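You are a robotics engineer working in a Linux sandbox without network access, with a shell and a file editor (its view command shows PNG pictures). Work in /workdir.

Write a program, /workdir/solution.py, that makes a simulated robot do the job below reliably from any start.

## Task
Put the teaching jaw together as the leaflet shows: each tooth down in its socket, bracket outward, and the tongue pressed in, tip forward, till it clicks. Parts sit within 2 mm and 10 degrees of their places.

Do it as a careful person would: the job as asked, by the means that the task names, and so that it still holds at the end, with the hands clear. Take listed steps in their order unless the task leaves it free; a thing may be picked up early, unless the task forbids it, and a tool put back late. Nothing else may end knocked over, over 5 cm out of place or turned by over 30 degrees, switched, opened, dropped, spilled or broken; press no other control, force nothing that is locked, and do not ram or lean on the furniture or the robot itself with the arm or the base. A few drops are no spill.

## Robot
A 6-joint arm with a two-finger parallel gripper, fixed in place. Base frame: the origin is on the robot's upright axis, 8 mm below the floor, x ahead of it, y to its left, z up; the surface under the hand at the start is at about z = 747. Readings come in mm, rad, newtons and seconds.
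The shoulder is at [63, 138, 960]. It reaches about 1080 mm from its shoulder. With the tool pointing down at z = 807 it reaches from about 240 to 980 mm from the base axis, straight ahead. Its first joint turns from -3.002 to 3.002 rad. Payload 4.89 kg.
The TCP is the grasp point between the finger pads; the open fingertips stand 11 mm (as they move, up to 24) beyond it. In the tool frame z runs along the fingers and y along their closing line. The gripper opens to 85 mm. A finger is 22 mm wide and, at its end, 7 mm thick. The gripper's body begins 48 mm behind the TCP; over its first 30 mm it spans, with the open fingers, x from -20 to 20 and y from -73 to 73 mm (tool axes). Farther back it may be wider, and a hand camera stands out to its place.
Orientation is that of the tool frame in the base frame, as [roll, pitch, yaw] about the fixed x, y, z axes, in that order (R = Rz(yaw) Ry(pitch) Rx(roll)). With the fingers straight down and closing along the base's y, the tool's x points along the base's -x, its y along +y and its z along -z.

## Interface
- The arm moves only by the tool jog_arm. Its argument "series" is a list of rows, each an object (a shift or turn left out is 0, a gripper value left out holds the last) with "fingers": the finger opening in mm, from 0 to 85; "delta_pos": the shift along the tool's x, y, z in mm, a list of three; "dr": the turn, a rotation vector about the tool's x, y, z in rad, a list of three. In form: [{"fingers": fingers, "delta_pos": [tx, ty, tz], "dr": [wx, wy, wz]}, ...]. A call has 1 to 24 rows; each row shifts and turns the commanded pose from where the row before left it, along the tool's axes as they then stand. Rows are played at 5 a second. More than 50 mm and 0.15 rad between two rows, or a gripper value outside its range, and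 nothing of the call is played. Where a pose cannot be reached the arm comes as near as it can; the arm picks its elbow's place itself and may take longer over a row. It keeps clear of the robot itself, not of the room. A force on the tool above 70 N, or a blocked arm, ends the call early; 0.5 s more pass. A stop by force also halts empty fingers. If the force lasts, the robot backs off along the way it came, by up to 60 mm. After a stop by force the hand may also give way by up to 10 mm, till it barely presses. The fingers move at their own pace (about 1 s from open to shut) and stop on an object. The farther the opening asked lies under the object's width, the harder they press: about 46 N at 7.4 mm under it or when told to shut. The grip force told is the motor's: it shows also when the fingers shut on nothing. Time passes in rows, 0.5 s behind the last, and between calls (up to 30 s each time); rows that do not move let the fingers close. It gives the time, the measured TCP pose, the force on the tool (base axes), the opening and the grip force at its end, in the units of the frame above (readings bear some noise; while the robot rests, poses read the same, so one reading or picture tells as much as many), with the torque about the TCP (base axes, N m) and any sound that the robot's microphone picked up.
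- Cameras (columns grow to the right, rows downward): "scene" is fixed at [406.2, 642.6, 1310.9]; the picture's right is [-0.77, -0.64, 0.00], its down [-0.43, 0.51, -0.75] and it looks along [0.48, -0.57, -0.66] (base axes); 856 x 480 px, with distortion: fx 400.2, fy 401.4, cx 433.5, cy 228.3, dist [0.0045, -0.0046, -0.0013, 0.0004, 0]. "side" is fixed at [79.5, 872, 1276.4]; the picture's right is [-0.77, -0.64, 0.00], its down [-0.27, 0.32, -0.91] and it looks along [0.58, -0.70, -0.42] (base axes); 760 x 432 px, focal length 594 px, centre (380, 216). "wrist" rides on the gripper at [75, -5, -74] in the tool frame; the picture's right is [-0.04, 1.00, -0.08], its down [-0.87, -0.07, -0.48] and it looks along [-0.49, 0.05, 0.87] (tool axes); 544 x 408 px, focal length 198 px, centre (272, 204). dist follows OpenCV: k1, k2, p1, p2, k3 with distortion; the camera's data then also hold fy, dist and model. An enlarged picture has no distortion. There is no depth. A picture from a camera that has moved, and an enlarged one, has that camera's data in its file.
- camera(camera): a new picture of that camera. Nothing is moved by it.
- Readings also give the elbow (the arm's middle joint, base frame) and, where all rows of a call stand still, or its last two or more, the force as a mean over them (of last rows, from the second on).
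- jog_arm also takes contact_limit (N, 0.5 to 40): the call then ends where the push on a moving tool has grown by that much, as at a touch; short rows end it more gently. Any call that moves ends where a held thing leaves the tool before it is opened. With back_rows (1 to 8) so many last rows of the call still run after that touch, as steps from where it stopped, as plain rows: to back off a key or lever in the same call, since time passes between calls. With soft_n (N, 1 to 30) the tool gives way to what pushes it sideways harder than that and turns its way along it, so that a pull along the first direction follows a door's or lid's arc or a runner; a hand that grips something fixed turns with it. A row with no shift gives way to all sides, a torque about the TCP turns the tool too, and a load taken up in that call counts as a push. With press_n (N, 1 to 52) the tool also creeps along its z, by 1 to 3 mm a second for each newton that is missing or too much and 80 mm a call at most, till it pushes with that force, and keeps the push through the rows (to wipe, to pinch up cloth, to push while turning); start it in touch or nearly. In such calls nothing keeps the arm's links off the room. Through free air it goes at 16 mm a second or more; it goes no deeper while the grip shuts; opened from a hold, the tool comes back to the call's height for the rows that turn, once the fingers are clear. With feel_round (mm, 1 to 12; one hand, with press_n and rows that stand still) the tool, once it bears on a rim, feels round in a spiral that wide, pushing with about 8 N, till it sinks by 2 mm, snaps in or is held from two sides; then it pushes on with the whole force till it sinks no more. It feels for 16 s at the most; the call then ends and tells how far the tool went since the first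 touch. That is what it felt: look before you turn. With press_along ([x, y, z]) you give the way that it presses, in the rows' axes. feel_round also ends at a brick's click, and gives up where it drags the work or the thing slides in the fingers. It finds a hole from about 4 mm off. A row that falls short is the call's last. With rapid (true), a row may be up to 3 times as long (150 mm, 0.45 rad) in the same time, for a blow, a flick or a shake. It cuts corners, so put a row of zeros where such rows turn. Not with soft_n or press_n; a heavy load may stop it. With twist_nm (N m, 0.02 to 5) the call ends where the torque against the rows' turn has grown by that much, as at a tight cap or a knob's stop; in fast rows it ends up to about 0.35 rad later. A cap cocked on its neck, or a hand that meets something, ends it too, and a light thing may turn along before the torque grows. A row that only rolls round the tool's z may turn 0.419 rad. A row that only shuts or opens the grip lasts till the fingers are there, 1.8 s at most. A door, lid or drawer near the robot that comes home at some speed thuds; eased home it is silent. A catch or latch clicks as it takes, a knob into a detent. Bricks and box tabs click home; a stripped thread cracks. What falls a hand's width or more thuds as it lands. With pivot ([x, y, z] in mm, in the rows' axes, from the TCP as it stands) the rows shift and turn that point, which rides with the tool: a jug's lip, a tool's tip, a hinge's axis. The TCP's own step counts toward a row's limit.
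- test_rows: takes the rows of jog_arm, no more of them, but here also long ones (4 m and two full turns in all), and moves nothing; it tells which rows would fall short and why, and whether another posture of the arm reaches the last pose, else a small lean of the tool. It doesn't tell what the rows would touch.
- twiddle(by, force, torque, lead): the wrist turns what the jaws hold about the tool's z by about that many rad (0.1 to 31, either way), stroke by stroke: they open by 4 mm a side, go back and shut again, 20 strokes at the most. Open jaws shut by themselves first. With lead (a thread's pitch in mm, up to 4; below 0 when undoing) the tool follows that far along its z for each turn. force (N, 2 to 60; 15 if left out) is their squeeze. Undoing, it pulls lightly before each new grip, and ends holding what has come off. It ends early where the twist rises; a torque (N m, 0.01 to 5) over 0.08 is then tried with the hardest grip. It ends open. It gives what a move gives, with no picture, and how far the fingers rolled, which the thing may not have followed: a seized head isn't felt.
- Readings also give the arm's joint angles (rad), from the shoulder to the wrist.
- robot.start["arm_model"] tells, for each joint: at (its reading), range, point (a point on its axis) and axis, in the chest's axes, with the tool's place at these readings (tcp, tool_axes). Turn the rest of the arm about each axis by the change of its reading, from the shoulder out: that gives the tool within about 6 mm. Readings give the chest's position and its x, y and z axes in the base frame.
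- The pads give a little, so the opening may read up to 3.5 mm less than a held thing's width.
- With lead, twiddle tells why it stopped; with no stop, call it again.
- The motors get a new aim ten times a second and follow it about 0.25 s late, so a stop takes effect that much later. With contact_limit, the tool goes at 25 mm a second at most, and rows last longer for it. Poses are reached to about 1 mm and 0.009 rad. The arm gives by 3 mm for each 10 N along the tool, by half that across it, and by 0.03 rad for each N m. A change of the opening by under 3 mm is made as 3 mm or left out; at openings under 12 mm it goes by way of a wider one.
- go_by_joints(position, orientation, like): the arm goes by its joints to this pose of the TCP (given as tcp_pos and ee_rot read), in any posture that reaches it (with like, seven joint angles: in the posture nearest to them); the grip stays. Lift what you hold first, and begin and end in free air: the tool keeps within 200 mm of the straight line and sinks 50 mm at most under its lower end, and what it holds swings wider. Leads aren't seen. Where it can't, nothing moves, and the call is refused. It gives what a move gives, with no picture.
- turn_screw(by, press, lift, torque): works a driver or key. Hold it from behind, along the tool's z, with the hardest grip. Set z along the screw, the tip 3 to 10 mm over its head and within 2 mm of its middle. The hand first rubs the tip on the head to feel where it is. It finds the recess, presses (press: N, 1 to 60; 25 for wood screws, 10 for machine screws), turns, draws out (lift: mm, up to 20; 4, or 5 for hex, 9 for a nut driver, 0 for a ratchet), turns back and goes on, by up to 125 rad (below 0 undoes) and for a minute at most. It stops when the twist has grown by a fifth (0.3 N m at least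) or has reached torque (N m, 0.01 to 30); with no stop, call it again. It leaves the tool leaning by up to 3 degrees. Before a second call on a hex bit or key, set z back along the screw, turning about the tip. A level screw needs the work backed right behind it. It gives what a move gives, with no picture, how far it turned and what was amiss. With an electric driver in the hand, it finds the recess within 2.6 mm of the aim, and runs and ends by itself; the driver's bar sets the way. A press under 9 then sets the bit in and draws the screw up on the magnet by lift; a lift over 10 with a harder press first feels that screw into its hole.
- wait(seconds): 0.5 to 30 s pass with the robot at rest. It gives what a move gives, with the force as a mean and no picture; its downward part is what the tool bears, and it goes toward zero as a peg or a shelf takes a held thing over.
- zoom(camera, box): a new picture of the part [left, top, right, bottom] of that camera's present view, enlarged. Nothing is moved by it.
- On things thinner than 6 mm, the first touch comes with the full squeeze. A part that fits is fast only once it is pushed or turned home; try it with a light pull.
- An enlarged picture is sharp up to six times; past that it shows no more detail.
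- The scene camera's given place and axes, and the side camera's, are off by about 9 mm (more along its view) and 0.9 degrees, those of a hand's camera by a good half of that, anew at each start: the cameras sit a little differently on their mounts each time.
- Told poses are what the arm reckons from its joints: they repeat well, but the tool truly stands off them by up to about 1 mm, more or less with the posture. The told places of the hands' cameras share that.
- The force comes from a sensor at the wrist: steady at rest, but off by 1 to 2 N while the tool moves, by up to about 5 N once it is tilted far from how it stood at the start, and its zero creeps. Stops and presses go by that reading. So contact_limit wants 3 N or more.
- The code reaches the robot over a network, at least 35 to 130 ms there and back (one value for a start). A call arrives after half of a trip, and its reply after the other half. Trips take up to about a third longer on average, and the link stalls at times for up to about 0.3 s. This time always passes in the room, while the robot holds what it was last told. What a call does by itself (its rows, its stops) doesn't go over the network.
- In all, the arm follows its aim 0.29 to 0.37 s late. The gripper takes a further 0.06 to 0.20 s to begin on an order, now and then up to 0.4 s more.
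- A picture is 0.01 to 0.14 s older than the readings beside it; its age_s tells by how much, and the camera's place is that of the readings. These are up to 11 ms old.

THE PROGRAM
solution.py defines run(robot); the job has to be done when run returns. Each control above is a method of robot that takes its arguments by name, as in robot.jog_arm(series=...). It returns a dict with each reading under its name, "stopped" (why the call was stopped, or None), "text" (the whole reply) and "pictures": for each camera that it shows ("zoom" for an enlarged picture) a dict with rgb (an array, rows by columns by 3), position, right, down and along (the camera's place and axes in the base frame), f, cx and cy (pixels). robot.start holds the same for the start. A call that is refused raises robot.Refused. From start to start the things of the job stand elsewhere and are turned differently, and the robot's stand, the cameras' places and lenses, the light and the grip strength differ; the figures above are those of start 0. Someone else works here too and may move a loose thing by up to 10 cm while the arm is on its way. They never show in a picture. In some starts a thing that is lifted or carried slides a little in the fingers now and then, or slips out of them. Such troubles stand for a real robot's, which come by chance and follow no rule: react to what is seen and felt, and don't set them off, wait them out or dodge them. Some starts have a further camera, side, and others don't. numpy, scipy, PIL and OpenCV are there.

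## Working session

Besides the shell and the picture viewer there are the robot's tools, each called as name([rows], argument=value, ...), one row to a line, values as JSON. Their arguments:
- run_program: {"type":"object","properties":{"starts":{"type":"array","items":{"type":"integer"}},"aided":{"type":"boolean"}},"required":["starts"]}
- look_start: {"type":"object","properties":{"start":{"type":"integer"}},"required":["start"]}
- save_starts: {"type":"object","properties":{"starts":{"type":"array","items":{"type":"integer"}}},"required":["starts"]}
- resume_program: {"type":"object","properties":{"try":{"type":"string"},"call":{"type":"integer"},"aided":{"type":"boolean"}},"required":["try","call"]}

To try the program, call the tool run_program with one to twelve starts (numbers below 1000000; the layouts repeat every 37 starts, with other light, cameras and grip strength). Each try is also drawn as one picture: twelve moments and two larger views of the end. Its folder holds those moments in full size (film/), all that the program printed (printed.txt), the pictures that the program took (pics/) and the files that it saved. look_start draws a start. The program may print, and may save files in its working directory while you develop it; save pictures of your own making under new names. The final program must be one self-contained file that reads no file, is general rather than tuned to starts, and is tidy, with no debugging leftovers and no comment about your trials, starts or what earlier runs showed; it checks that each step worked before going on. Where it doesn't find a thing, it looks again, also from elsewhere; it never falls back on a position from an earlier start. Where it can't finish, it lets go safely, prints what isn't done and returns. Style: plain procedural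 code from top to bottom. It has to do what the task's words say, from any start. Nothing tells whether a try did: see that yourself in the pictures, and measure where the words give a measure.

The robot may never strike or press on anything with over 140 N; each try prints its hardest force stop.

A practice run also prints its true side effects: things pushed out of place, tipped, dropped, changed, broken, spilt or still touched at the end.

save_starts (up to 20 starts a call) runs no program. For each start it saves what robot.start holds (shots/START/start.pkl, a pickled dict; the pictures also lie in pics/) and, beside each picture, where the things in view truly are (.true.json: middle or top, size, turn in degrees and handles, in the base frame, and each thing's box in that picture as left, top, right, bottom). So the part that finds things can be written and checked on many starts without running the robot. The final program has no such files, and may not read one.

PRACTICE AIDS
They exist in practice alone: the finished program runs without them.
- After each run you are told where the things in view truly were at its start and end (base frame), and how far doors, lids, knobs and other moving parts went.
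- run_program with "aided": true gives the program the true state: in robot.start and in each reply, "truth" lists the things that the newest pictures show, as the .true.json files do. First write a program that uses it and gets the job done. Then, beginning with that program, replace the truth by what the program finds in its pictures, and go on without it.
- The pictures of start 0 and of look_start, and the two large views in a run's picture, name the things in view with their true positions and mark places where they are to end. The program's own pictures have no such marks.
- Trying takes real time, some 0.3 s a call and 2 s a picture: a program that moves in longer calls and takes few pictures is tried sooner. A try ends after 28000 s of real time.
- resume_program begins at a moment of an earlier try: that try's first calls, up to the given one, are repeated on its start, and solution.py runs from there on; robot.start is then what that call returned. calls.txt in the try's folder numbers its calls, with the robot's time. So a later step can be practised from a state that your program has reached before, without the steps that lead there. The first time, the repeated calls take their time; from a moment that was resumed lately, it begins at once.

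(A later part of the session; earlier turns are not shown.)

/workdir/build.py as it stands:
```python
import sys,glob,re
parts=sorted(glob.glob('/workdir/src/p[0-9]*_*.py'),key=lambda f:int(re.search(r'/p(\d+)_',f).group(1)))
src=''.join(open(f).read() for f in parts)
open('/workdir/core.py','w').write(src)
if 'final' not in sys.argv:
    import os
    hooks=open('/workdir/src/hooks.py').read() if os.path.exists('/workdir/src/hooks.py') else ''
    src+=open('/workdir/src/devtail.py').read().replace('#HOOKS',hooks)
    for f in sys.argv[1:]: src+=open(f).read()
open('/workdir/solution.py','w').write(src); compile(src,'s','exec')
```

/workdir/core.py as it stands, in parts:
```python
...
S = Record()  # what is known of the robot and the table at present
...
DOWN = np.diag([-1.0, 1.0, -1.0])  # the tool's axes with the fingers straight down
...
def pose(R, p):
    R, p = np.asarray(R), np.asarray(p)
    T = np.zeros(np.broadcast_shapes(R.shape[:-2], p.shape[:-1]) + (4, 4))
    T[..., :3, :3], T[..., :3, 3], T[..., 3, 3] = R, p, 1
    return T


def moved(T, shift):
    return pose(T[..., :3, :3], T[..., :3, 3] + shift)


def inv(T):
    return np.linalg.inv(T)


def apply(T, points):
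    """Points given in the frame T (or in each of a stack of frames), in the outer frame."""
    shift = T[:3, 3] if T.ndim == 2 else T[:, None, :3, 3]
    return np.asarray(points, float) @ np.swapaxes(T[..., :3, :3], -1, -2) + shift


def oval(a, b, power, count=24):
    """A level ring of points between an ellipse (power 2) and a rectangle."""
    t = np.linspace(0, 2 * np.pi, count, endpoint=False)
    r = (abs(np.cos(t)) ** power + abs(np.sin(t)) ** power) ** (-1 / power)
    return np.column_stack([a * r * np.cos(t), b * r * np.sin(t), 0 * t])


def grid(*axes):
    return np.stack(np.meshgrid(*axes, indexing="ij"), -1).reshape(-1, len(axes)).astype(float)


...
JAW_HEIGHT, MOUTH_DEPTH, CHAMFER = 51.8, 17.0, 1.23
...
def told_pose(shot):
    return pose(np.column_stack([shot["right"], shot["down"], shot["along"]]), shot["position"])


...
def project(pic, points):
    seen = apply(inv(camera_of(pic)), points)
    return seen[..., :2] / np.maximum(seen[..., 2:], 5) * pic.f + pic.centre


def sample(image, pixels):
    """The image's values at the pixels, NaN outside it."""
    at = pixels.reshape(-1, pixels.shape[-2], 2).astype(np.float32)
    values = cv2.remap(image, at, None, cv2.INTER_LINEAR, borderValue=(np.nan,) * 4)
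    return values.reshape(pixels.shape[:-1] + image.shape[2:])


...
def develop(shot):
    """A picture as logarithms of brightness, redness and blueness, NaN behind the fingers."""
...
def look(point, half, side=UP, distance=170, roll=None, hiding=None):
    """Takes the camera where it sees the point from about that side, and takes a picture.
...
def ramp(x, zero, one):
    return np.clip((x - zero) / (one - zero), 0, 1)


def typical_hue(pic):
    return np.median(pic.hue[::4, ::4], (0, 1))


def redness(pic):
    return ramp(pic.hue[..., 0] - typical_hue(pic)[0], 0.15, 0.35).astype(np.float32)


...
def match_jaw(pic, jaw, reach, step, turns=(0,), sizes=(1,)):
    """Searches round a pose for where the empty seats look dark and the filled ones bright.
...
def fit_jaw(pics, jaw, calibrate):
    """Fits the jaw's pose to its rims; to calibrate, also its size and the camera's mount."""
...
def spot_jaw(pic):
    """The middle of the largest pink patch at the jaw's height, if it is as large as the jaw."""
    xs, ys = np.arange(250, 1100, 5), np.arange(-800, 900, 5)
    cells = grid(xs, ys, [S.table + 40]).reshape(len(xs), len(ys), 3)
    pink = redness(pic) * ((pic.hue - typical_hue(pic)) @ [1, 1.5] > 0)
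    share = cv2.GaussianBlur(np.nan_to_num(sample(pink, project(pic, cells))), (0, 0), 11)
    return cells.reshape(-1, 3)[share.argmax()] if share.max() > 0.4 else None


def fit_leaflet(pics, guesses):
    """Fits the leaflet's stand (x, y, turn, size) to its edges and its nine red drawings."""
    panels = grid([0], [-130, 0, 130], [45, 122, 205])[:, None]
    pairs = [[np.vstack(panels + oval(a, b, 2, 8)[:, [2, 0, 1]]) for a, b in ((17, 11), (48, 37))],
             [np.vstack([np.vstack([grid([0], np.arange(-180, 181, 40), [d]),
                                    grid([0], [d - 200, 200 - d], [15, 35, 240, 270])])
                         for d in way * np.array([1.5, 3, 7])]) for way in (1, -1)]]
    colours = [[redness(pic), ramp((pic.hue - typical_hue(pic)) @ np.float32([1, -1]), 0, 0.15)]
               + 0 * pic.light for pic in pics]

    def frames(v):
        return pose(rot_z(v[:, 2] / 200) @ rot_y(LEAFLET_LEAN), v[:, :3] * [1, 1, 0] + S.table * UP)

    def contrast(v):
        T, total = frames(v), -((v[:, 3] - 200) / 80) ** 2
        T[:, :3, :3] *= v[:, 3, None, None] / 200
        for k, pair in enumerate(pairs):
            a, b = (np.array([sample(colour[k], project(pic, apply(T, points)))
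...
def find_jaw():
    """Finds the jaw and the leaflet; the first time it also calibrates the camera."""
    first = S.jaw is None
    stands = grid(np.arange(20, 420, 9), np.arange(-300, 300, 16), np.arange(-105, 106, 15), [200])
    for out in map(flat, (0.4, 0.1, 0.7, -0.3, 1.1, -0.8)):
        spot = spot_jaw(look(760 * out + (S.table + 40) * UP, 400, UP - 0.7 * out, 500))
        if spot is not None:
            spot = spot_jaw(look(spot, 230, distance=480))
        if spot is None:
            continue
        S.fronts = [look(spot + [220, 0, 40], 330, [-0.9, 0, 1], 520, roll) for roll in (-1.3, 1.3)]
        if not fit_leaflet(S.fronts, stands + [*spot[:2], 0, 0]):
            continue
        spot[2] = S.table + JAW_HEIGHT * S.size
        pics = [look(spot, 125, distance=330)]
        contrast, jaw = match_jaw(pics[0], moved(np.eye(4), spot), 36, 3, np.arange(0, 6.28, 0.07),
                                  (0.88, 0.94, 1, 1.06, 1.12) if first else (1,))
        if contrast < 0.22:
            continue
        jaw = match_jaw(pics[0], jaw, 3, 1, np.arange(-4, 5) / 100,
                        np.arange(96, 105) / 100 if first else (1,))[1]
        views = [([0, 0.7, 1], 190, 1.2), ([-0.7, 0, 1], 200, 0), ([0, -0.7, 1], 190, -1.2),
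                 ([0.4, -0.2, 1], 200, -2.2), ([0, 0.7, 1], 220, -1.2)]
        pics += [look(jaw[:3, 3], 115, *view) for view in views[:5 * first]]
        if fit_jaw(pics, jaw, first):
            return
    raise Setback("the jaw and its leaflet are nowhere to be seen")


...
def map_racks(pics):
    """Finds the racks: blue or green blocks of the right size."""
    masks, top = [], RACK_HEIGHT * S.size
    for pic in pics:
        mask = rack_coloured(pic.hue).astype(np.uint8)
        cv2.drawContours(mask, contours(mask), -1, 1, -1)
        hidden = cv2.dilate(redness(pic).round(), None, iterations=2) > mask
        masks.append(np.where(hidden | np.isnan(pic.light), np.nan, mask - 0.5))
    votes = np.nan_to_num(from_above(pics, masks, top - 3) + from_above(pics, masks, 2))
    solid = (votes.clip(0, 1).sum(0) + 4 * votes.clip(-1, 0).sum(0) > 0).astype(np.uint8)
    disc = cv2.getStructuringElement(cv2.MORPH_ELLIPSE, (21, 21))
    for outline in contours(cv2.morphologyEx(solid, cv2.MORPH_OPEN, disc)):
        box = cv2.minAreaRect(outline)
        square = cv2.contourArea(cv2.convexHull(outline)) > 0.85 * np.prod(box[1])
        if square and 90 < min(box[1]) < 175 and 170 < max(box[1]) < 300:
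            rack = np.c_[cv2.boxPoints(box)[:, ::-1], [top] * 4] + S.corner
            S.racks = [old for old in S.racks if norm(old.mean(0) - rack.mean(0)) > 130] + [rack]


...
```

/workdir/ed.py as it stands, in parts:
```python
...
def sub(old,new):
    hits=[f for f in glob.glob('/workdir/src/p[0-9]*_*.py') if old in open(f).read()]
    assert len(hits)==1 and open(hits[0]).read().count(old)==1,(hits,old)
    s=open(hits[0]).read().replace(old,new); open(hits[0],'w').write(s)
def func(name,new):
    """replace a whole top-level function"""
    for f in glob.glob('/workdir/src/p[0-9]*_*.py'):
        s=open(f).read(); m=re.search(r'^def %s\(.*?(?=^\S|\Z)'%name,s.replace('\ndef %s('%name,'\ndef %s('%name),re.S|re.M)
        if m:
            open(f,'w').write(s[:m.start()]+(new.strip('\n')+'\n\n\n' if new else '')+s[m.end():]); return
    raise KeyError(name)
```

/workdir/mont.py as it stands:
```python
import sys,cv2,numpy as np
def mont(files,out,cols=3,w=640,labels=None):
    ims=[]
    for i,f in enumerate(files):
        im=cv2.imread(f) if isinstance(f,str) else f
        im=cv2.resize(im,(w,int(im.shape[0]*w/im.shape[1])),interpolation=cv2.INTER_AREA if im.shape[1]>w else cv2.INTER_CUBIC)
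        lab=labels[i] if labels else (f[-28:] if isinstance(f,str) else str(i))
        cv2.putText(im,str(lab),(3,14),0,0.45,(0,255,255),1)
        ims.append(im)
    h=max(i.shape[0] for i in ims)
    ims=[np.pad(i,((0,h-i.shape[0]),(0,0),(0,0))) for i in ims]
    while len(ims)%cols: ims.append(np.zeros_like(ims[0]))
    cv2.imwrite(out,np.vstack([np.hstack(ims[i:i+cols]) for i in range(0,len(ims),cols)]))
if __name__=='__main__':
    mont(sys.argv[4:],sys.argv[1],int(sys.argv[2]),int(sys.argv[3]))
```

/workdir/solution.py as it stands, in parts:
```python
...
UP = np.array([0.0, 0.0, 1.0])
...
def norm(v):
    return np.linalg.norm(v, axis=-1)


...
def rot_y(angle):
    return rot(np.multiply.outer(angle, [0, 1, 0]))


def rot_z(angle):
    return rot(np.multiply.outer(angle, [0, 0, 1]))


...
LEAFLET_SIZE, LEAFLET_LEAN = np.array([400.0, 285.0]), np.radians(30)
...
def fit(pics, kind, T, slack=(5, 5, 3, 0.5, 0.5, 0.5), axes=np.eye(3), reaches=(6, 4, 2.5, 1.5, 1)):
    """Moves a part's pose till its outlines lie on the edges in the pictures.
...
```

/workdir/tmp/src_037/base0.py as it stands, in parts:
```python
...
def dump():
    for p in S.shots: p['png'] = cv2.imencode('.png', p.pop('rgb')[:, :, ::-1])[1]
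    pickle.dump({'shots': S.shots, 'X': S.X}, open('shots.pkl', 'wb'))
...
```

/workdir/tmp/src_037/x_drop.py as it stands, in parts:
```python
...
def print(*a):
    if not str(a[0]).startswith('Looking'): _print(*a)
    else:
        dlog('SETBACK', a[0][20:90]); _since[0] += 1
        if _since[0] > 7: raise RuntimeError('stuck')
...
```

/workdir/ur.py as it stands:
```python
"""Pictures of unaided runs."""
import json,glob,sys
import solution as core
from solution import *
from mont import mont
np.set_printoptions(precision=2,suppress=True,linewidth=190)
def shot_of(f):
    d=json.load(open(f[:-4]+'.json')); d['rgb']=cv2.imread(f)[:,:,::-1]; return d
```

View /workdir/tmp/a.png

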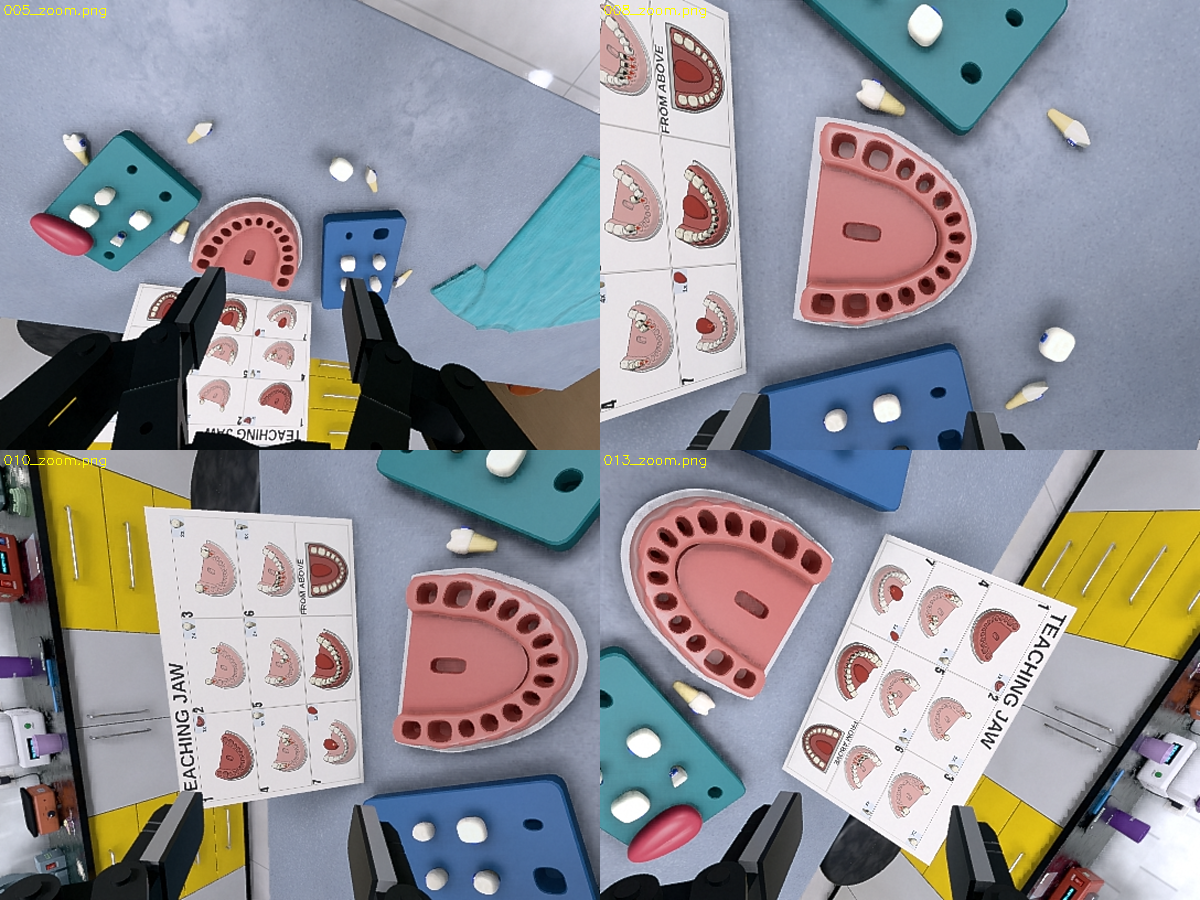

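```bash
cd /workdir && cat > q1.py <<'EOF'
from ur import *
import scipy.optimize as so
last=[None]
def mini(*a,**k):
    r=so.minimize(*a,**k); last[0]=r; return r
core.minimize=mini
def load(d,n=5):
    fs=sorted(glob.glob(d+'/pics/*_zoom.png'),key=lambda f:int(f.split('/')[-1].split('_')[0]))[:n]
    vars(S).update(mount=np.eye(4),size=0.95,table=742.,leaflet=None,opening=55,parts=[])
    eye=pose(np.column_stack([[-0.04,1,-0.08],[-0.87,-0.07,-0.48],[-0.49,0.05,0.87]]),[75,-5,-74])
    l=shot_of(d+'/pics/001_wrist.png'); eye[:3,:3]=DOWN.T@told_pose(l)[:3,:3]
    pics=[]
    for f in fs:
        s=shot_of(f); S.tool=told_pose(s)@inv(eye); p=develop(s); p.rgb=s['rgb']; pics.append(p)
    return pics
if __name__=='__main__':
  stands = grid(np.arange(20, 420, 9), np.arange(-300, 300, 16), np.arange(-105, 106, 15), [200])
  for d in sorted(glob.glob('runs/03[89]_*')+glob.glob('runs/040_*')):
    pics=load(d,4); spot=spot_jaw(pics[1])
    ok=fit_leaflet(pics[2:4],stands+[*spot[:2],0,0])
    print(d[5:],ok,round(last[0].fun,2),last[0].x.round(),[typical_hue(p).round(2).tolist() and (100*typical_hue(p)).round().astype(int).tolist() for p in pics])
EOF
python3 q1.py
```

```text
038_start1012 True -0.9 [994. 193.   1. 195.] [[-4, 5], [-4, 5], [2, -2], [2, -3]]
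038_start1013 True -0.84 [917. 254.  -1. 202.] [[-9, 4], [-9, 5], [-2, 1], [-2, 3]]
038_start1015 True -0.74 [944. 205. -24. 206.] [[-4, 0], [-4, 0], [1, -5], [2, -5]]
038_start1016 True -0.96 [881. 371. -27. 202.] [[-8, 13], [-8, 14], [-2, 7], [-2, 7]]
038_start1017 True -0.69 [903. 299.  -1. 206.] [[-7, 1], [-8, 2], [1, -2], [1, -3]]
038_start1018 True -1.03 [919. 305.  10. 202.] [[-2, 12], [-2, 12], [9, 8], [9, 8]]
038_start1020 True -0.88 [908. 378.   6. 199.] [[-10, 6], [-10, 7], [-4, -2], [-4, -1]]
038_start1021 True -1.01 [810. 373.  20. 212.] [[-7, 5], [-7, 5], [1, 1], [1, 0]]
038_start1022 True -0.68 [871. 284.  -3. 197.] [[-3, -2], [-4, -1], [5, -7], [4, -6]]
038_start1023 True -0.71 [916. 261.   0. 193.] [[-8, 9], [-9, 9], [-2, 6], [-1, 6]]
038_start1024 True -0.72 [882. 381.  15. 202.] [[-3, 4], [-4, 4], [3, -3], [3, -4]]
038_start1026 True -0.93 [808. 251. -22. 210.] [[-2, 15], [-2, 15], [7, 10], [7, 11]]
039_start2050 True -0.96 [908. 377. -16. 202.] [[-4, 11], [-5, 12], [1, 6], [3, 6]]
039_start2055 True -0.82 [926. 382.  12. 199.] [[-8, 11], [-8, 12], [0, 3], [-1, 4]]
039_start2061 True -0.87 [948. 367. -38. 193.] [[-24, 10], [-24, 11], [-9, 10], [-9, 10]]
039_start2063 True -0.84 [941. 376.  -2. 194.] [[3, 1], [2, 1], [10, -1], [6, -1]]
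039_start2064 True -0.71 [857. 299.   7. 204.] [[-7, -1], [-7, 0], [2, -6], [2, -6]]
039_start2065 True -0.84 [872. 501. -29. 202.] [[-18, 4], [-18, 4], [-10, 4], [-10, 4]]
039_start2066 True -0.74 [909. 309.   7. 207.] [[-14, -1], [-16, -1], [-2, -2], [-2, -2]]
039_start2067 True -0.91 [905. 291. -18. 209.] [[-14, -8], [-14, -8], [-4, -10], [-5, -9]]
039_start2068 True -0.65 [927. 242.   4. 196.] [[-4, 2], [-5, 3], [6, 2], [6, 2]]
039_start2069 True -1.0 [875. 290. -16. 206.] [[-14, 3], [-14, 3], [-4, 0], [-4, 0]]
039_start2070 True -0.99 [901. 216. -16. 200.] [[-11, -2], [-11, -2], [0, -6], [0, -5]]
039_start2071 True -0.87 [900. 375.   5. 200.] [[-20, 5], [-20, 5], [-7, 5], [-8, 5]]
040_start740001 True -0.78 [945. 338.  11. 192.] [[-11, -2], [-11, -2], [-1, -6], [0, -6]]
040_start740002 True -0.77 [914. 353. -19. 209.] [[-1, 0], [-2, 0], [8, -1], [8, -1]]
040_start740003 True -0.99 [937. 299. -21. 196.] [[-14, 1], [-14, 2], [-7, -3], [-7, -2]]
040_start740004 True -0.71 [903. 430.   6. 193.] [[-14, 11], [-14, 11], [-5, 5], [-6, 7]]
040_start740005 True -0.83 [888. 322.   5. 209.] [[-3, 4], [-2, 4], [5, 2], [5, 2]]
040_start740006 True -0.89 [817. 278.  27. 198.] [[-12, -4], [-12, -4], [-5, -9], [-5, -9]]
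040_start740007 True -0.88 [847. 330.  28. 204.] [[-8, 7], [-7, 7], [0, 1], [1, 1]]
040_start740008 True -0.82 [978. 334.  -0. 195.] [[-10, 4], [-10, 5], [1, 4], [1, 4]]
040_start740009 True -1.0 [904. 191.  -4. 193.] [[-15, -3], [-16, -2], [-6, -3], [-6, -4]]
040_start740010 True -0.73 [813. 472.  13. 199.] [[-14, -2], [-15, -1], [-3, -7], [-3, -5]]
040_start740011 True -0.79 [808. 249.  12. 189.] [[1, 6], [1, 7], [9, 2], [8, 2]]
040_start740012 False -0.52 [949. 215.  -1. 201.] [[-5, 11], [-5, 11], [0, 4], [0, 4]]
```

```bash
cd /workdir && cp -r src tmp/src_040 && cat ed.py | head -20 && grep -n "typical_hue\|redness" src/p*.py && python3 - <<'EOF'
from ed import *
sub('''def redness(pic):
    return ramp(pic.hue[..., 0] - typical_hue(pic)[0], 0.15, 0.35).astype(np.float32)''',
'''def redness(tinge):
    """Rates hues, given as their difference from the table's, as red."""
    return ramp(tinge[..., 0], 0.15, 0.35).astype(np.float32)''')
sub('''    pink = redness(pic) * ((pic.hue - typical_hue(pic)) @ [1, 1.5] > 0)
''','''    tinge = pic.hue - typical_hue(pic)
    pink = redness(tinge) * (tinge @ [1, 1.5] > 0)
''')
sub('''    colours = [[redness(pic), ramp((pic.hue - typical_hue(pic)) @ np.float32([1, -1]), 0, 0.15)]
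               + 0 * pic.light for pic in pics]
''','''    tinges = [pic.hue - S.table_hue + 0 * pic.light[..., None] for pic in pics]
    colours = [[redness(tinge), ramp(tinge[..., 0] - tinge[..., 1], 0, 0.15)] for tinge in tinges]
''')
sub('''        hidden = cv2.dilate(redness(pic).round(), None, iterations=2) > mask''',
'''        hidden = cv2.dilate(redness(pic.hue - S.table_hue).round(), None, iterations=2) > mask''')
sub('''            spot = spot_jaw(look(spot, 230, distance=480))
''','''            above = look(spot, 230, distance=480)
            spot, S.table_hue = spot_jaw(above), typical_hue(above)
''')
EOF
python3 build.py final; cat > q2.py <<'EOF'
from q1 import *
stands = grid(np.arange(20, 420, 9), np.arange(-300, 300, 16), np.arange(-105, 106, 15), [200])
def share(pic):
    xs, ys = np.arange(250, 1100, 5), np.arange(-800, 900, 5)
    cells = grid(xs, ys, [S.table + 40]).reshape(len(xs), len(ys), 3)
    tinge = pic.hue - typical_hue(pic)
    pink = redness(tinge) * (tinge @ [1, 1.5] > 0)
    return cv2.GaussianBlur(np.nan_to_num(sample(pink, project(pic, cells))), (0, 0), 11).max()
for d in sorted(sum([glob.glob('runs/%s_*'%a) for a in sys.argv[1:]],[])):
    pics=load(d,10); spot=spot_jaw(pics[1]); S.table_hue=typical_hue(pics[1])
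    ok=fit_leaflet(pics[2:4],stands+[*spot[:2],0,0])
    out='%s share %.2f %.2f leaf %.2f %s'%(d[14:],share(pics[0]),share(pics[1]),-last[0].fun,last[0].x.round().astype(int))
    if '040_start740012' not in d:
        spot[2] = S.table + JAW_HEIGHT * S.size
        c, jaw = match_jaw(pics[4], moved(np.eye(4), spot), 36, 3, np.arange(0, 6.28, 0.07),(0.88, 0.94, 1, 1.06, 1.12))
        jaw = match_jaw(pics[4], jaw, 3, 1, np.arange(-4, 5) / 100,np.arange(96, 105) / 100)[1]
        ok=fit_jaw(pics[4:],jaw,True)
        out+=' c %.2f off %d min %.2f'%(c,abs(jaw[:2,3]-spot[:2]).max(),min(match_jaw(p,S.jaw,2,1)[0] for p in pics[4:]))
    print(out,'' if ok else 'FAIL')
EOF
python3 q2.py 038 039 040; ls shots | tr '\n' ' '
```

```text
import glob,re
def sub(old,new):
    hits=[f for f in glob.glob('/workdir/src/p[0-9]*_*.py') if old in open(f).read()]
    assert len(hits)==1 and open(hits[0]).read().count(old)==1,(hits,old)
    s=open(hits[0]).read().replace(old,new); open(hits[0],'w').write(s)
def func(name,new):
    """replace a whole top-level function"""
    for f in glob.glob('/workdir/src/p[0-9]*_*.py'):
        s=open(f).read(); m=re.search(r'^def %s\(.*?(?=^\S|\Z)'%name,s.replace('\ndef %s('%name,'\ndef %s('%name),re.S|re.M)
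        if m:
            open(f,'w').write(s[:m.start()]+(new.strip('\n')+'\n\n\n' if new else '')+s[m.end():]); return
    raise KeyError(name)
src/p4_pics.py:41:    """A picture as logarithms of brightness, redness and blueness, NaN behind the fingers."""
src/p4_pics.py:114:def typical_hue(pic):
src/p4_pics.py:118:def redness(pic):
src/p4_pics.py:119:    return ramp(pic.hue[..., 0] - typical_hue(pic)[0], 0.15, 0.35).astype(np.float32)
src/p5_jaw.py:87:    pink = redness(pic) * ((pic.hue - typical_hue(pic)) @ [1, 1.5] > 0)
src/p5_jaw.py:99:    colours = [[redness(pic), ramp((pic.hue - typical_hue(pic)) @ np.float32([1, -1]), 0, 0.15)]
src/p6_room.py:82:        hidden = cv2.dilate(redness(pic).round(), None, iterations=2) > mask
src/p7_fit.py:269:    S.table_hue = np.median([typical_hue(pic) for pic in pics], 0)
1012 share 0.73 0.69 leaf 1.43 [988 191  -1 197] c 0.34 off 7 min 0.36 
1013 share 0.69 0.65 leaf 1.19 [905 249   1 206] c 0.35 off 8 min 0.36 
1015 share 0.75 0.71 leaf 1.17 [932 207 -17 214] c 0.37 off 9 min 0.35 
1016 share 0.73 0.70 leaf 1.35 [873 370 -33 206] c 0.36 off 5 min 0.37 
1017 share 0.78 0.75 leaf 1.21 [898 306  -3 206] c 0.36 off 9 min 0.35 
1018 share 0.73 0.69 leaf 1.50 [916 291  10 203] c 0.37 off 13 min 0.36 
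1020 share 0.76 0.73 leaf 1.26 [905 378   4 201] c 0.35 off 8 min 0.36 
1021 share 0.79 0.76 leaf 1.43 [806 372  20 212] c 0.35 off 6 min 0.36 
1022 share 0.77 0.75 leaf 1.38 [863 277  -6 198] c 0.37 off 10 min 0.36 
1023 share 0.74 0.72 leaf 1.06 [913 265  -2 191] c 0.36 off 3 min 0.36 
1024 share 0.69 0.67 leaf 1.23 [873 378  23 207] c 0.36 off 6 min 0.37 
1026 share 0.77 0.74 leaf 1.37 [790 115 -21 206] c 0.37 off 9 min 0.35 
2050 share 0.76 0.71 leaf 1.41 [903 372 -21 203] c 0.35 off 4 min 0.36 
2055 share 0.77 0.73 leaf 1.05 [924 382  12 201] c 0.36 off 9 min 0.36 
2061 share 0.75 0.70 leaf 1.09 [939 368 -38 193] c 0.35 off 7 min 0.36 
2063 share 0.73 0.69 leaf 1.25 [938 373  -3 194] c 0.35 off 3 min 0.36 
2064 share 0.80 0.77 leaf 1.41 [850 294   4 206] c 0.36 off 7 min 0.36 
2065 share 0.78 0.75 leaf 1.10 [871 498 -28 205] c 0.37 off 11 min 0.35 
2066 share 0.77 0.74 leaf 1.18 [912 306   5 207] c 0.36 off 6 min 0.36 
2067 share 0.72 0.69 leaf 1.49 [900 287 -20 211] c 0.35 off 3 min 0.36 
2068 share 0.73 0.70 leaf 0.94 [924 243   4 197] c 0.37 off 8 min 0.36 
2069 share 0.78 0.75 leaf 1.51 [873 294 -14 205] c 0.35 off 6 min 0.35 
2070 share 0.71 0.68 leaf 1.54 [897 217 -15 206] c 0.36 off 6 min 0.36 
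2071 share 0.79 0.75 leaf 1.21 [895 377   2 201] c 0.36 off 10 min 0.36 
740001 share 0.79 0.74 leaf 1.45 [941 333   7 193] c 0.36 off 7 min 0.36 
740002 share 0.77 0.73 leaf 1.11 [919 349 -12 209] c 0.36 off 3 min 0.36 
740003 share 0.79 0.74 leaf 1.43 [934 299 -22 197] c 0.34 off 6 min 0.36 
740004 share 0.73 0.69 leaf 1.05 [885 430   3 201] c 0.35 off 6 min 0.36 
740005 share 0.74 0.72 leaf 1.30 [885 322   5 209] c 0.36 off 12 min 0.36 
740006 share 0.75 0.72 leaf 1.35 [813 278  29 202] c 0.37 off 12 min 0.36 
740007 share 0.74 0.68 leaf 1.36 [845 330  28 205] c 0.34 off 11 min 0.36 
740008 share 0.80 0.76 leaf 1.36 [970 335   0 198] c 0.35 off 8 min 0.36 
740009 share 0.75 0.72 leaf 1.48 [900 189  -4 196] c 0.37 off 1 min 0.36 
740010 share 0.79 0.75 leaf 1.47 [804 471   6 202] c 0.35 off 7 min 0.36 
740011 share 0.75 0.73 leaf 1.32 [803 250  12 191] c 0.35 off 10 min 0.35 
740012 share 0.76 0.73 leaf 0.82 [949 208  18 194] 
0 1 10 11 12 13 14 15 16 17 18 19 2 20 21 22 23 24 25 26 27 28 29 3 30 31 32 33 34 35 36 37 38 39 4 5 6 7 8 9 
```

```bash
cd /workdir && cat > q3.py <<'EOF'
from q1 import *
stands = grid(np.arange(20, 420, 9), np.arange(-300, 300, 16), np.arange(-105, 106, 15), [200])
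def poly(im,pic,P,c=(0,255,255)): cv2.polylines(im,[np.round(project(pic,P)*16).astype(np.int32)],True,c,1,cv2.LINE_AA,4); return im
def over(p):
    im=p.rgb[:,:,::-1].copy(); L=S.leaflet
    poly(im,p,apply(L.T,L.size*np.array([[0,-200,0],[0,200,0],[0,200,285],[0,-200,285]])),(0,0,255))
    for c in grid([0], [-130, 0, 130], [45, 122, 205]): poly(im,p,apply(L.T,L.size*(c+oval(17,11,2,8)[:,[2,0,1]])),(255,0,0))
    return im
if __name__=='__main__':
  ims=[]
  for a in sys.argv[1:]:
    d=glob.glob('runs/*_start'+a)[-1]
    pics=load(d,4); spot=spot_jaw(pics[1]); S.table_hue=typical_hue(pics[1])
    ok=fit_leaflet(pics[2:4],stands+[*spot[:2],0,0]); print(a,last[0].fun,last[0].x)
    ims+=[over(p) for p in pics[2:4]]
  mont(ims,'tmp/a.png',2,560)
EOF
python3 q3.py 1026 740012
```

```text
1026 -1.3683428648569416 [790.15 115.49 -21.26 205.8 ]
740012 -0.8224952870349564 [949.13 208.28  18.15 194.02]
```

View /workdir/tmp/a.png

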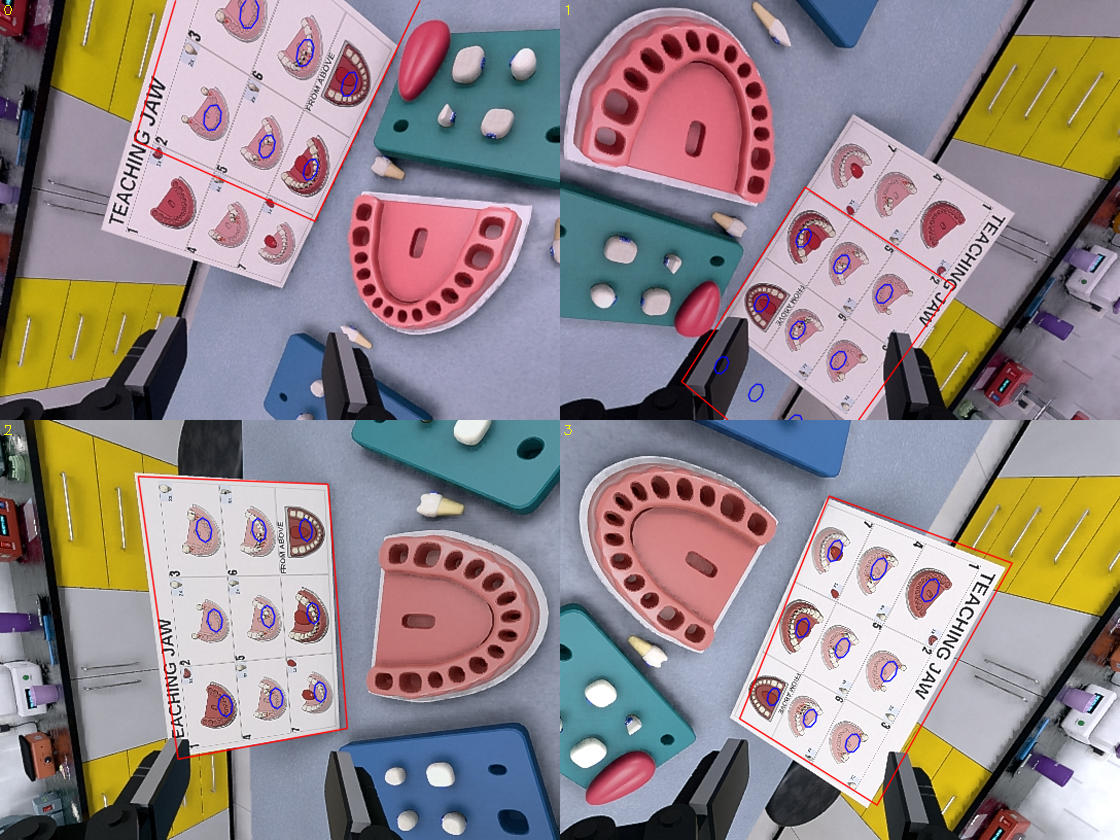

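```bash
cd /workdir && cp solution.py tmp/sol_mid.py && python3 - <<'EOF'
from ed import *
func('fit_leaflet','''
def fit_leaflet(pics, guesses):
    """Fits the leaflet's stand (x, y, turn, size) to its border and its nine red drawings."""
    panels = grid([0], [-130, 0, 130], [45, 122, 205])[:, None]
    drawings = [np.vstack(panels + oval(a, b, 2, 8)[:, [2, 0, 1]]) for a, b in ((17, 11), (48, 37))]
    border = [np.vstack([np.vstack([grid([0], np.arange(-180, 181, 40), [d, 285 - d]),
                                    grid([0], [d - 200, 200 - d], [15, 35, 90, 180, 240, 270])])
                         for d in way * np.array([1.5, 3, 7])]) for way in (1, -1)]
    reds = [redness(pic.hue - S.table_hue) + 0 * pic.light for pic in pics]
    colours = [np.dstack([pic.light, pic.hue]) for pic in pics]

    def frames(v):
        return pose(rot_z(v[:, 2] / 200) @ rot_y(LEAFLET_LEAN), v[:, :3] * [1, 1, 0] + S.table * UP)

    def contrast(v):
        T, total = frames(v), -((v[:, 3] - 200) / 60) ** 2
        T[:, :3, :3] *= v[:, 3, None, None] / 200
        for pic, red, colour in zip(pics, reds, colours):
            ink, paper = (sample(red, project(pic, apply(T, points))) for points in drawings)
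            inner, outer = (sample(colour, project(pic, apply(T, points))) for points in border)
            for evidence in (ink - paper, 0.7 * ramp(norm(inner - outer), 0.03, 0.3)):
                total += np.nan_to_num(evidence).mean(1)
        return total

    first = guesses[contrast(guesses).argmax()]
    for spread in (8, -5, 2):
        simplex = first + spread * np.eye(5, 4, -1)
        best = minimize(lambda v: -contrast(v[None])[0], first, method="Nelder-Mead",
                        options={"initial_simplex": simplex, "xatol": 0.2})
        first = best.x
    if best.fun < -1:
        S.leaflet = Record(fit=first, T=frames(first[None])[0], size=first[3] / 200)
    return best.fun < -1
''')
EOF
python3 build.py final; cp runs/040_start740012/solution.py tmp/old040.py; cat > q4.py <<'EOF'
from q3 import *
import time,pickle,re
src=open('tmp/old040.py').read()
old=dict(vars(core)); 
for n in ('redness','fit_leaflet'): exec(re.search(r'^def %s\(.*?(?=^\S)'%n,src,re.S|re.M).group(0),old)
ims=[]
for d in sorted(sum([glob.glob('runs/%s*'%a) for a in sys.argv[1:]],[])):
    pics=load(d,16); spot=spot_jaw(pics[1]); S.table_hue=typical_hue(pics[1]); G=stands+[*spot[:2],0,0]
    t=time.time(); ok=fit_leaflet(pics[2:4],G); t=time.time()-t; L=S.leaflet
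    out='%s %.2f %s %.0fs'%(d[14:],-last[0].fun,last[0].x.round().astype(int),t)
    fit_leaflet(pics[2:4],G[norm(G[:,:2]-L.fit[:2])>70]); out+=' rival %.2f'%-last[0].fun
    S.leaflet=L
    if '040_start740012' not in d:
        spot[2] = S.table + JAW_HEIGHT * S.size
        c, jaw = match_jaw(pics[4], moved(np.eye(4), spot), 18, 3, np.arange(0, 6.28, 0.07),(0.88, 0.94, 1, 1.06, 1.12))
        jaw = match_jaw(pics[4], jaw, 3, 1, np.arange(-4, 5) / 100,np.arange(96, 105) / 100)[1]
        ok=fit_jaw(pics[4:10],jaw,True)
        G=L.fit + grid(*[np.arange(-18, 19, 3)] * 3, [-8, 0, 8])
        old['fit_leaflet'](pics[2:4]+pics[10:],G); o=S.leaflet.fit
        fit_leaflet(pics[2:4]+pics[10:],G)
        out+=' fine %s -old %s'%(S.leaflet.fit.round().astype(int),(S.leaflet.fit-o).round().astype(int))
    cv2.imwrite('tmp/lf_%s.png'%d[14:],np.hstack([over(p) for p in (pics[2],pics[3],pics[12])]))
    print(out,'' if ok else 'FAIL',flush=True)
EOF
(python3 q4.py 038 040_start74000[1-6] > tmp/q4a.txt &  python3 q4.py 039 040_start74000[7-9] 040_start74001 > tmp/q4b.txt; wait); cat tmp/q4a.txt tmp/q4b.txt
```

```text
1012 2.78 [992 190   1 199] 1s rival 1.66 fine [989 191   2 197] -old [1 0 0 0] 
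1013 2.44 [911 250   6 204] 1s rival 1.56 fine [917 249  -2 211] -old [1 0 0 2] 
1015 2.42 [933 203 -18 217] 1s rival 1.59 fine [934 203 -18 213] -old [ 1 -2  0  2] 
1016 2.68 [875 371 -33 204] 1s rival 1.82 fine [873 370 -34 204] -old [ 1  1 -1  0] 
1017 2.43 [903 300  -1 202] 1s rival 1.68 fine [892 299  -2 208] -old [1 0 0 0] 
1018 2.87 [917 303  10 203] 1s rival 1.89 fine [917 297  10 205] -old [0 0 0 0] 
1020 2.30 [906 377   5 200] 1s rival 1.70 fine [900 364   6 200] -old [ 2  1 -1  1] 
1021 2.68 [808 376  19 214] 1s rival 1.72 fine [804 374  20 213] -old [ 0  1 -1  1] 
1022 2.71 [867 278  -4 197] 1s rival 1.78 fine [864 277  -6 198] -old [ 2 -1 -1 -1] 
1023 2.24 [913 266  -5 191] 1s rival 1.46 fine [922 261  -6 199] -old [ 2  0 -1  0] 
1024 2.57 [874 378  22 207] 1s rival 1.64 fine [877 376  22 210] -old [1 3 0 3] 
1026 2.56 [807 251 -22 211] 1s rival 1.70 fine [798 249 -21 209] -old [1 0 0 2] 
740001 2.80 [942 332   8 192] 1s rival 1.76 fine [946 333   5 199] -old [ 0  4 -1 -3] 
740002 2.20 [920 351 -14 207] 1s rival 1.65 fine [916 352 -21 208] -old [ 3  0 -2  1] 
740003 2.78 [936 300 -21 197] 1s rival 1.81 fine [937 298 -24 201] -old [0 0 0 0] 
740004 2.11 [888 429   0 199] 1s rival 1.35 fine [900 429   1 202] -old [ 1  2 -1  2] 
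740005 2.35 [887 325   6 213] 1s rival 1.56 fine [888 322   3 213] -old [ 1  2 -2  2] 
740006 2.53 [815 282  29 200] 1s rival 1.58 fine [808 279  26 197] -old [ 2  1 -1  2] 
2050 2.82 [906 372 -20 204] 1s rival 1.83 fine [907 373 -24 210] -old [1 0 0 2] 
2055 2.20 [912 383  19 204] 1s rival 1.59 fine [913 380  10 204] -old [ 1  2 -1  1] 
2061 2.22 [940 367 -39 194] 1s rival 1.40 fine [946 362 -39 200] -old [1 0 0 2] 
2063 2.57 [938 373  -6 196] 1s rival 1.61 fine [943 371  -4 199] -old [ 1  0  0 -1] 
2064 2.56 [853 294   4 206] 1s rival 1.56 fine [849 295   1 202] -old [ 0  0  0 -1] 
2065 2.18 [869 485 -30 204] 1s rival 1.62 fine [868 489 -30 202] -old [1 0 1 1] 
2066 2.60 [910 306   8 208] 1s rival 1.75 fine [909 305   3 211] -old [2 0 0 0] 
2067 2.71 [902 287 -20 211] 1s rival 1.81 fine [900 288 -19 212] -old [1 1 0 1] 
2068 1.94 [920 239  12 195] 1s rival 1.34 fine [918 241   4 201] -old [ 1 -1  0  1] 
2069 2.88 [874 295 -14 205] 1s rival 1.85 fine [867 292 -14 204] -old [ 0 -1  2  0] 
2070 2.74 [900 219 -15 205] 1s rival 1.76 fine [900 219 -20 209] -old [ 3  3 -1  3] 
2071 2.57 [898 374   6 201] 1s rival 1.71 fine [901 373  -1 204] -old [1 1 0 1] 
740007 2.44 [845 333  27 209] 1s rival 1.66 fine [843 329  27 207] -old [ 1 -3  0  3] 
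740008 2.52 [972 336   0 197] 1s rival 1.72 fine [968 334  -1 196] -old [1 0 0 0] 
740009 2.87 [902 189  -5 196] 1s rival 1.92 fine [907 188  -4 202] -old [ 1  0 -1  0] 
740010 2.82 [806 470   5 202] 1s rival 1.81 fine [800 467   7 202] -old [1 1 0 0] 
740011 2.25 [806 248  13 191] 1s rival 1.61 fine [808 240  15 197] -old [1 1 0 1] 
740012 1.79 [947 208  19 196] 1s rival 1.12 
```

save_starts(starts=[5000,5001,5002,5003,5004,5005,5006,5007,5008,5009,5010,5011,5012,5013,5014,5015,5016,5017,5018,5019])

```text
shots/5000: start.pkl, pics/000_scene.true.json, pics/000_wrist.true.json, pics/000_side.true.json
shots/5001: start.pkl, pics/000_scene.true.json, pics/000_wrist.true.json, pics/000_side.true.json
shots/5002: start.pkl, pics/000_scene.true.json, pics/000_wrist.true.json, pics/000_side.true.json
shots/5003: start.pkl, pics/000_scene.true.json, pics/000_wrist.true.json, pics/000_side.true.json
shots/5004: start.pkl, pics/000_scene.true.json, pics/000_wrist.true.json, pics/000_side.true.json
shots/5005: start.pkl, pics/000_scene.true.json, pics/000_wrist.true.json, pics/000_side.true.json
shots/5006: start.pkl, pics/000_scene.true.json, pics/000_wrist.true.json, pics/000_side.true.json
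shots/5007: start.pkl, pics/000_scene.true.json, pics/000_wrist.true.json, pics/000_side.true.json
shots/5008: start.pkl, pics/000_scene.true.json, pics/000_wrist.true.json, pics/000_side.true.json
shots/5009: start.pkl, pics/000_scene.true.json, pics/000_wrist.true.json, pics/000_side.true.json
shots/5010: start.pkl, pics/000_scene.true.json, pics/000_wrist.true.json, pics/000_side.true.json
shots/5011: start.pkl, pics/000_scene.true.json, pics/000_wrist.true.json, pics/000_side.true.json
shots/5012: start.pkl, pics/000_scene.true.json, pics/000_wrist.true.json, pics/000_side.true.json
shots/5013: start.pkl, pics/000_scene.true.json, pics/000_wrist.true.json, pics/000_side.true.json
shots/5014: start.pkl, pics/000_scene.true.json, pics/000_wrist.true.json, pics/000_side.true.json
shots/5015: start.pkl, pics/000_scene.true.json, pics/000_wrist.true.json, pics/000_side.true.json
shots/5016: start.pkl, pics/000_scene.true.json, pics/000_wrist.true.json, pics/000_side.true.json
shots/5017: start.pkl, pics/000_scene.true.json, pics/000_wrist.true.json, pics/000_side.true.json
shots/5018: start.pkl, pics/000_scene.true.json, pics/000_wrist.true.json, pics/000_side.true.json
shots/5019: start.pkl, pics/000_scene.true.json, pics/000_wrist.true.json, pics/000_side.true.json
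```

```bash
cd /workdir && cat > q5.py <<'EOF'
import glob,cv2,numpy as np,sys,pickle,os,json
np.set_printoptions(precision=2,suppress=True,linewidth=190)
C=pickle.load(open('tmp/stats.pkl','rb')) if os.path.exists('tmp/stats.pkl') else {}
def stats(f):
    rgb=cv2.imread(f)[:,:,::-1].astype(np.float32); L=np.log(cv2.GaussianBlur(rgb,(0,0),0.7)+8); hue=L[...,::2]-L[...,1:2]
    c=json.load(open(f[:-4]+'.json')); R=np.array([c['right'],c['down'],c['along']])
    P=np.stack(np.meshgrid(np.arange(520,800,4),np.arange(0,450,4),[742]),-1).reshape(-1,3); q=(P-c['position'])@R.T
    uv=(q[:,:2]/q[:,2:]*c['f']+[c['cx'],c['cy']]).round().astype(int); uv=uv[(uv>0).all(1)&(uv<[544,408]).all(1)]
    h=hue[uv[:,1],uv[:,0]]; l=L[uv[:,1],uv[:,0],1]; ok=l>4.0; th=np.median(h[ok],0); ok&=np.linalg.norm(h-th,axis=1)<0.1
    hp=rgb[...,1]-cv2.GaussianBlur(rgb[...,1],(0,0),1.0); noise=np.mean(np.minimum(abs(hp[uv[ok,1],uv[ok,0]]),6))
    g=lambda s:np.percentile(np.hypot(*np.gradient(cv2.GaussianBlur(rgb[...,1],(0,0),s))),99)
    red=np.percentile((hue[...,0]-th[0])[(L[...,1]>4)&((hue-th)@[1,1.5]>0)&(hue[...,0]-th[0]>0.2)],50)
    return np.array([np.median(l[ok]),th[0],th[1],th[0]+th[1],noise,g(0.3)/g(2),red,np.percentile(l[ok],90)-np.percentile(l[ok],10),(rgb.max(-1)>252).mean()*10])
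ran={}
for f in glob.glob('runs/*_start*/pics/000_wrist.png')+glob.glob('shots/*/pics/000_wrist.png'):
    if f not in C:
        try: C[f]=stats(f)
        except Exception: C[f]=None
pickle.dump(C,open('tmp/stats.pkl','wb'))
ran={int(f.split('start')[1].split('/')[0].split('_')[0]):v for f,v in C.items() if v is not None and f.startswith('runs') and int(f[5:8])>=25 and np.isfinite(v).all() and int(f[5:8]) not in (33,34)}
new={int(f.split('/')[1]):v for f,v in C.items() if v is not None and f.startswith('shots') and int(f.split('/')[1])>=5000 and int(f.split('/')[1]) not in ran}
A=np.array(list(ran.values())); B=np.array(list(new.values())); k=np.array(list(new))
print(len(A),len(B))
for i,n in enumerate('light red blue magenta noise sharp gum spread clip'.split()):
    o=np.argsort(B[:,i]); print(n,'ran',np.percentile(A[:,i],[0,10,50,90,100]),'low',k[o[:2]],B[o[:2],i],'high',k[o[-2:]],B[o[-2:],i])
EOF
python3 q5.py 2>/dev/null
```

```text
82 20
light ran [4.74 4.89 5.08 5.23 5.34] low [5010 5000] [4.86 4.9 ] high [5002 5001] [5.26 5.3 ]
red ran [-0.25 -0.17 -0.1  -0.02  0.03] low [5012 5016] [-0.19 -0.18] high [5013 5018] [-0.02 -0.02]
blue ran [-0.06 -0.03  0.05  0.13  0.19] low [5001 5017] [-0.09 -0.07] high [5003 5013] [0.12 0.13]
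magenta ran [-0.26 -0.17 -0.03  0.09  0.19] low [5017 5001] [-0.22 -0.22] high [5003 5013] [0.07 0.11]
noise ran [1.02 1.33 1.97 2.39 2.94] low [5011 5019] [1.03 1.19] high [5013 5000] [2.91 3.5 ]
sharp ran [1.76 1.94 2.41 2.91 3.33] low [5010 5019] [1.77 1.85] high [5005 5006] [3.17 3.32]
gum ran [0.32 0.56 0.67 0.82 0.88] low [5000 5018] [0.38 0.57] high [5010 5011] [0.77 0.79]
spread ran [0.26 0.29 0.38 0.49 0.6 ] low [5014 5011] [0.26 0.26] high [5004 5000] [0.48 0.67]
clip ran [0.   0.   0.01 0.17 0.83] low [5014 5009] [0. 0.] high [5018 5001] [0.15 0.16]
```

save_starts(starts=[5020,5021,5022,5023,5024,5025,5026,5027,5028,5029,5030,5031,5032,5033,5034,5035,5036,5037,5038,5039])

```text
shots/5020: start.pkl, pics/000_scene.true.json, pics/000_wrist.true.json, pics/000_side.true.json
shots/5021: start.pkl, pics/000_scene.true.json, pics/000_wrist.true.json, pics/000_side.true.json
shots/5022: start.pkl, pics/000_scene.true.json, pics/000_wrist.true.json, pics/000_side.true.json
shots/5023: start.pkl, pics/000_scene.true.json, pics/000_wrist.true.json, pics/000_side.true.json
shots/5024: start.pkl, pics/000_scene.true.json, pics/000_wrist.true.json, pics/000_side.true.json
shots/5025: start.pkl, pics/000_scene.true.json, pics/000_wrist.true.json, pics/000_side.true.json
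shots/5026: start.pkl, pics/000_scene.true.json, pics/000_wrist.true.json, pics/000_side.true.json
shots/5027: start.pkl, pics/000_scene.true.json, pics/000_wrist.true.json, pics/000_side.true.json
shots/5028: start.pkl, pics/000_scene.true.json, pics/000_wrist.true.json, pics/000_side.true.json
shots/5029: start.pkl, pics/000_scene.true.json, pics/000_wrist.true.json, pics/000_side.true.json
shots/5030: start.pkl, pics/000_scene.true.json, pics/000_wrist.true.json, pics/000_side.true.json
shots/5031: start.pkl, pics/000_scene.true.json, pics/000_wrist.true.json, pics/000_side.true.json
shots/5032: start.pkl, pics/000_scene.true.json, pics/000_wrist.true.json, pics/000_side.true.json
shots/5033: start.pkl, pics/000_scene.true.json, pics/000_wrist.true.json, pics/000_side.true.json
shots/5034: start.pkl, pics/000_scene.true.json, pics/000_wrist.true.json, pics/000_side.true.json
shots/5035: start.pkl, pics/000_scene.true.json, pics/000_wrist.true.json, pics/000_side.true.json
shots/5036: start.pkl, pics/000_scene.true.json, pics/000_wrist.true.json, pics/000_side.true.json
shots/5037: start.pkl, pics/000_scene.true.json, pics/000_wrist.true.json, pics/000_side.true.json
shots/5038: start.pkl, pics/000_scene.true.json, pics/000_wrist.true.json, pics/000_side.true.json
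shots/5039: start.pkl, pics/000_scene.true.json, pics/000_wrist.true.json, pics/000_side.true.json
```

save_starts(starts=[5040,5041,5042,5043,5044,5045,5046,5047,5048,5049,5050,5051,5052,5053,5054,5055,5056,5057,5058,5059])

```text
shots/5040: start.pkl, pics/000_scene.true.json, pics/000_wrist.true.json, pics/000_side.true.json
shots/5041: start.pkl, pics/000_scene.true.json, pics/000_wrist.true.json, pics/000_side.true.json
shots/5042: start.pkl, pics/000_scene.true.json, pics/000_wrist.true.json, pics/000_side.true.json
shots/5043: start.pkl, pics/000_scene.true.json, pics/000_wrist.true.json, pics/000_side.true.json
shots/5044: start.pkl, pics/000_scene.true.json, pics/000_wrist.true.json, pics/000_side.true.json
shots/5045: start.pkl, pics/000_scene.true.json, pics/000_wrist.true.json, pics/000_side.true.json
shots/5046: start.pkl, pics/000_scene.true.json, pics/000_wrist.true.json, pics/000_side.true.json
shots/5047: start.pkl, pics/000_scene.true.json, pics/000_wrist.true.json, pics/000_side.true.json
shots/5048: start.pkl, pics/000_scene.true.json, pics/000_wrist.true.json, pics/000_side.true.json
shots/5049: start.pkl, pics/000_scene.true.json, pics/000_wrist.true.json, pics/000_side.true.json
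shots/5050: start.pkl, pics/000_scene.true.json, pics/000_wrist.true.json, pics/000_side.true.json
shots/5051: start.pkl, pics/000_scene.true.json, pics/000_wrist.true.json, pics/000_side.true.json
shots/5052: start.pkl, pics/000_scene.true.json, pics/000_wrist.true.json, pics/000_side.true.json
shots/5053: start.pkl, pics/000_scene.true.json, pics/000_wrist.true.json, pics/000_side.true.json
shots/5054: start.pkl, pics/000_scene.true.json, pics/000_wrist.true.json, pics/000_side.true.json
shots/5055: start.pkl, pics/000_scene.true.json, pics/000_wrist.true.json, pics/000_side.true.json
shots/5056: start.pkl, pics/000_scene.true.json, pics/000_wrist.true.json, pics/000_side.true.json
shots/5057: start.pkl, pics/000_scene.true.json, pics/000_wrist.true.json, pics/000_side.true.json
shots/5058: start.pkl, pics/000_scene.true.json, pics/000_wrist.true.json, pics/000_side.true.json
shots/5059: start.pkl, pics/000_scene.true.json, pics/000_wrist.true.json, pics/000_side.true.json
```

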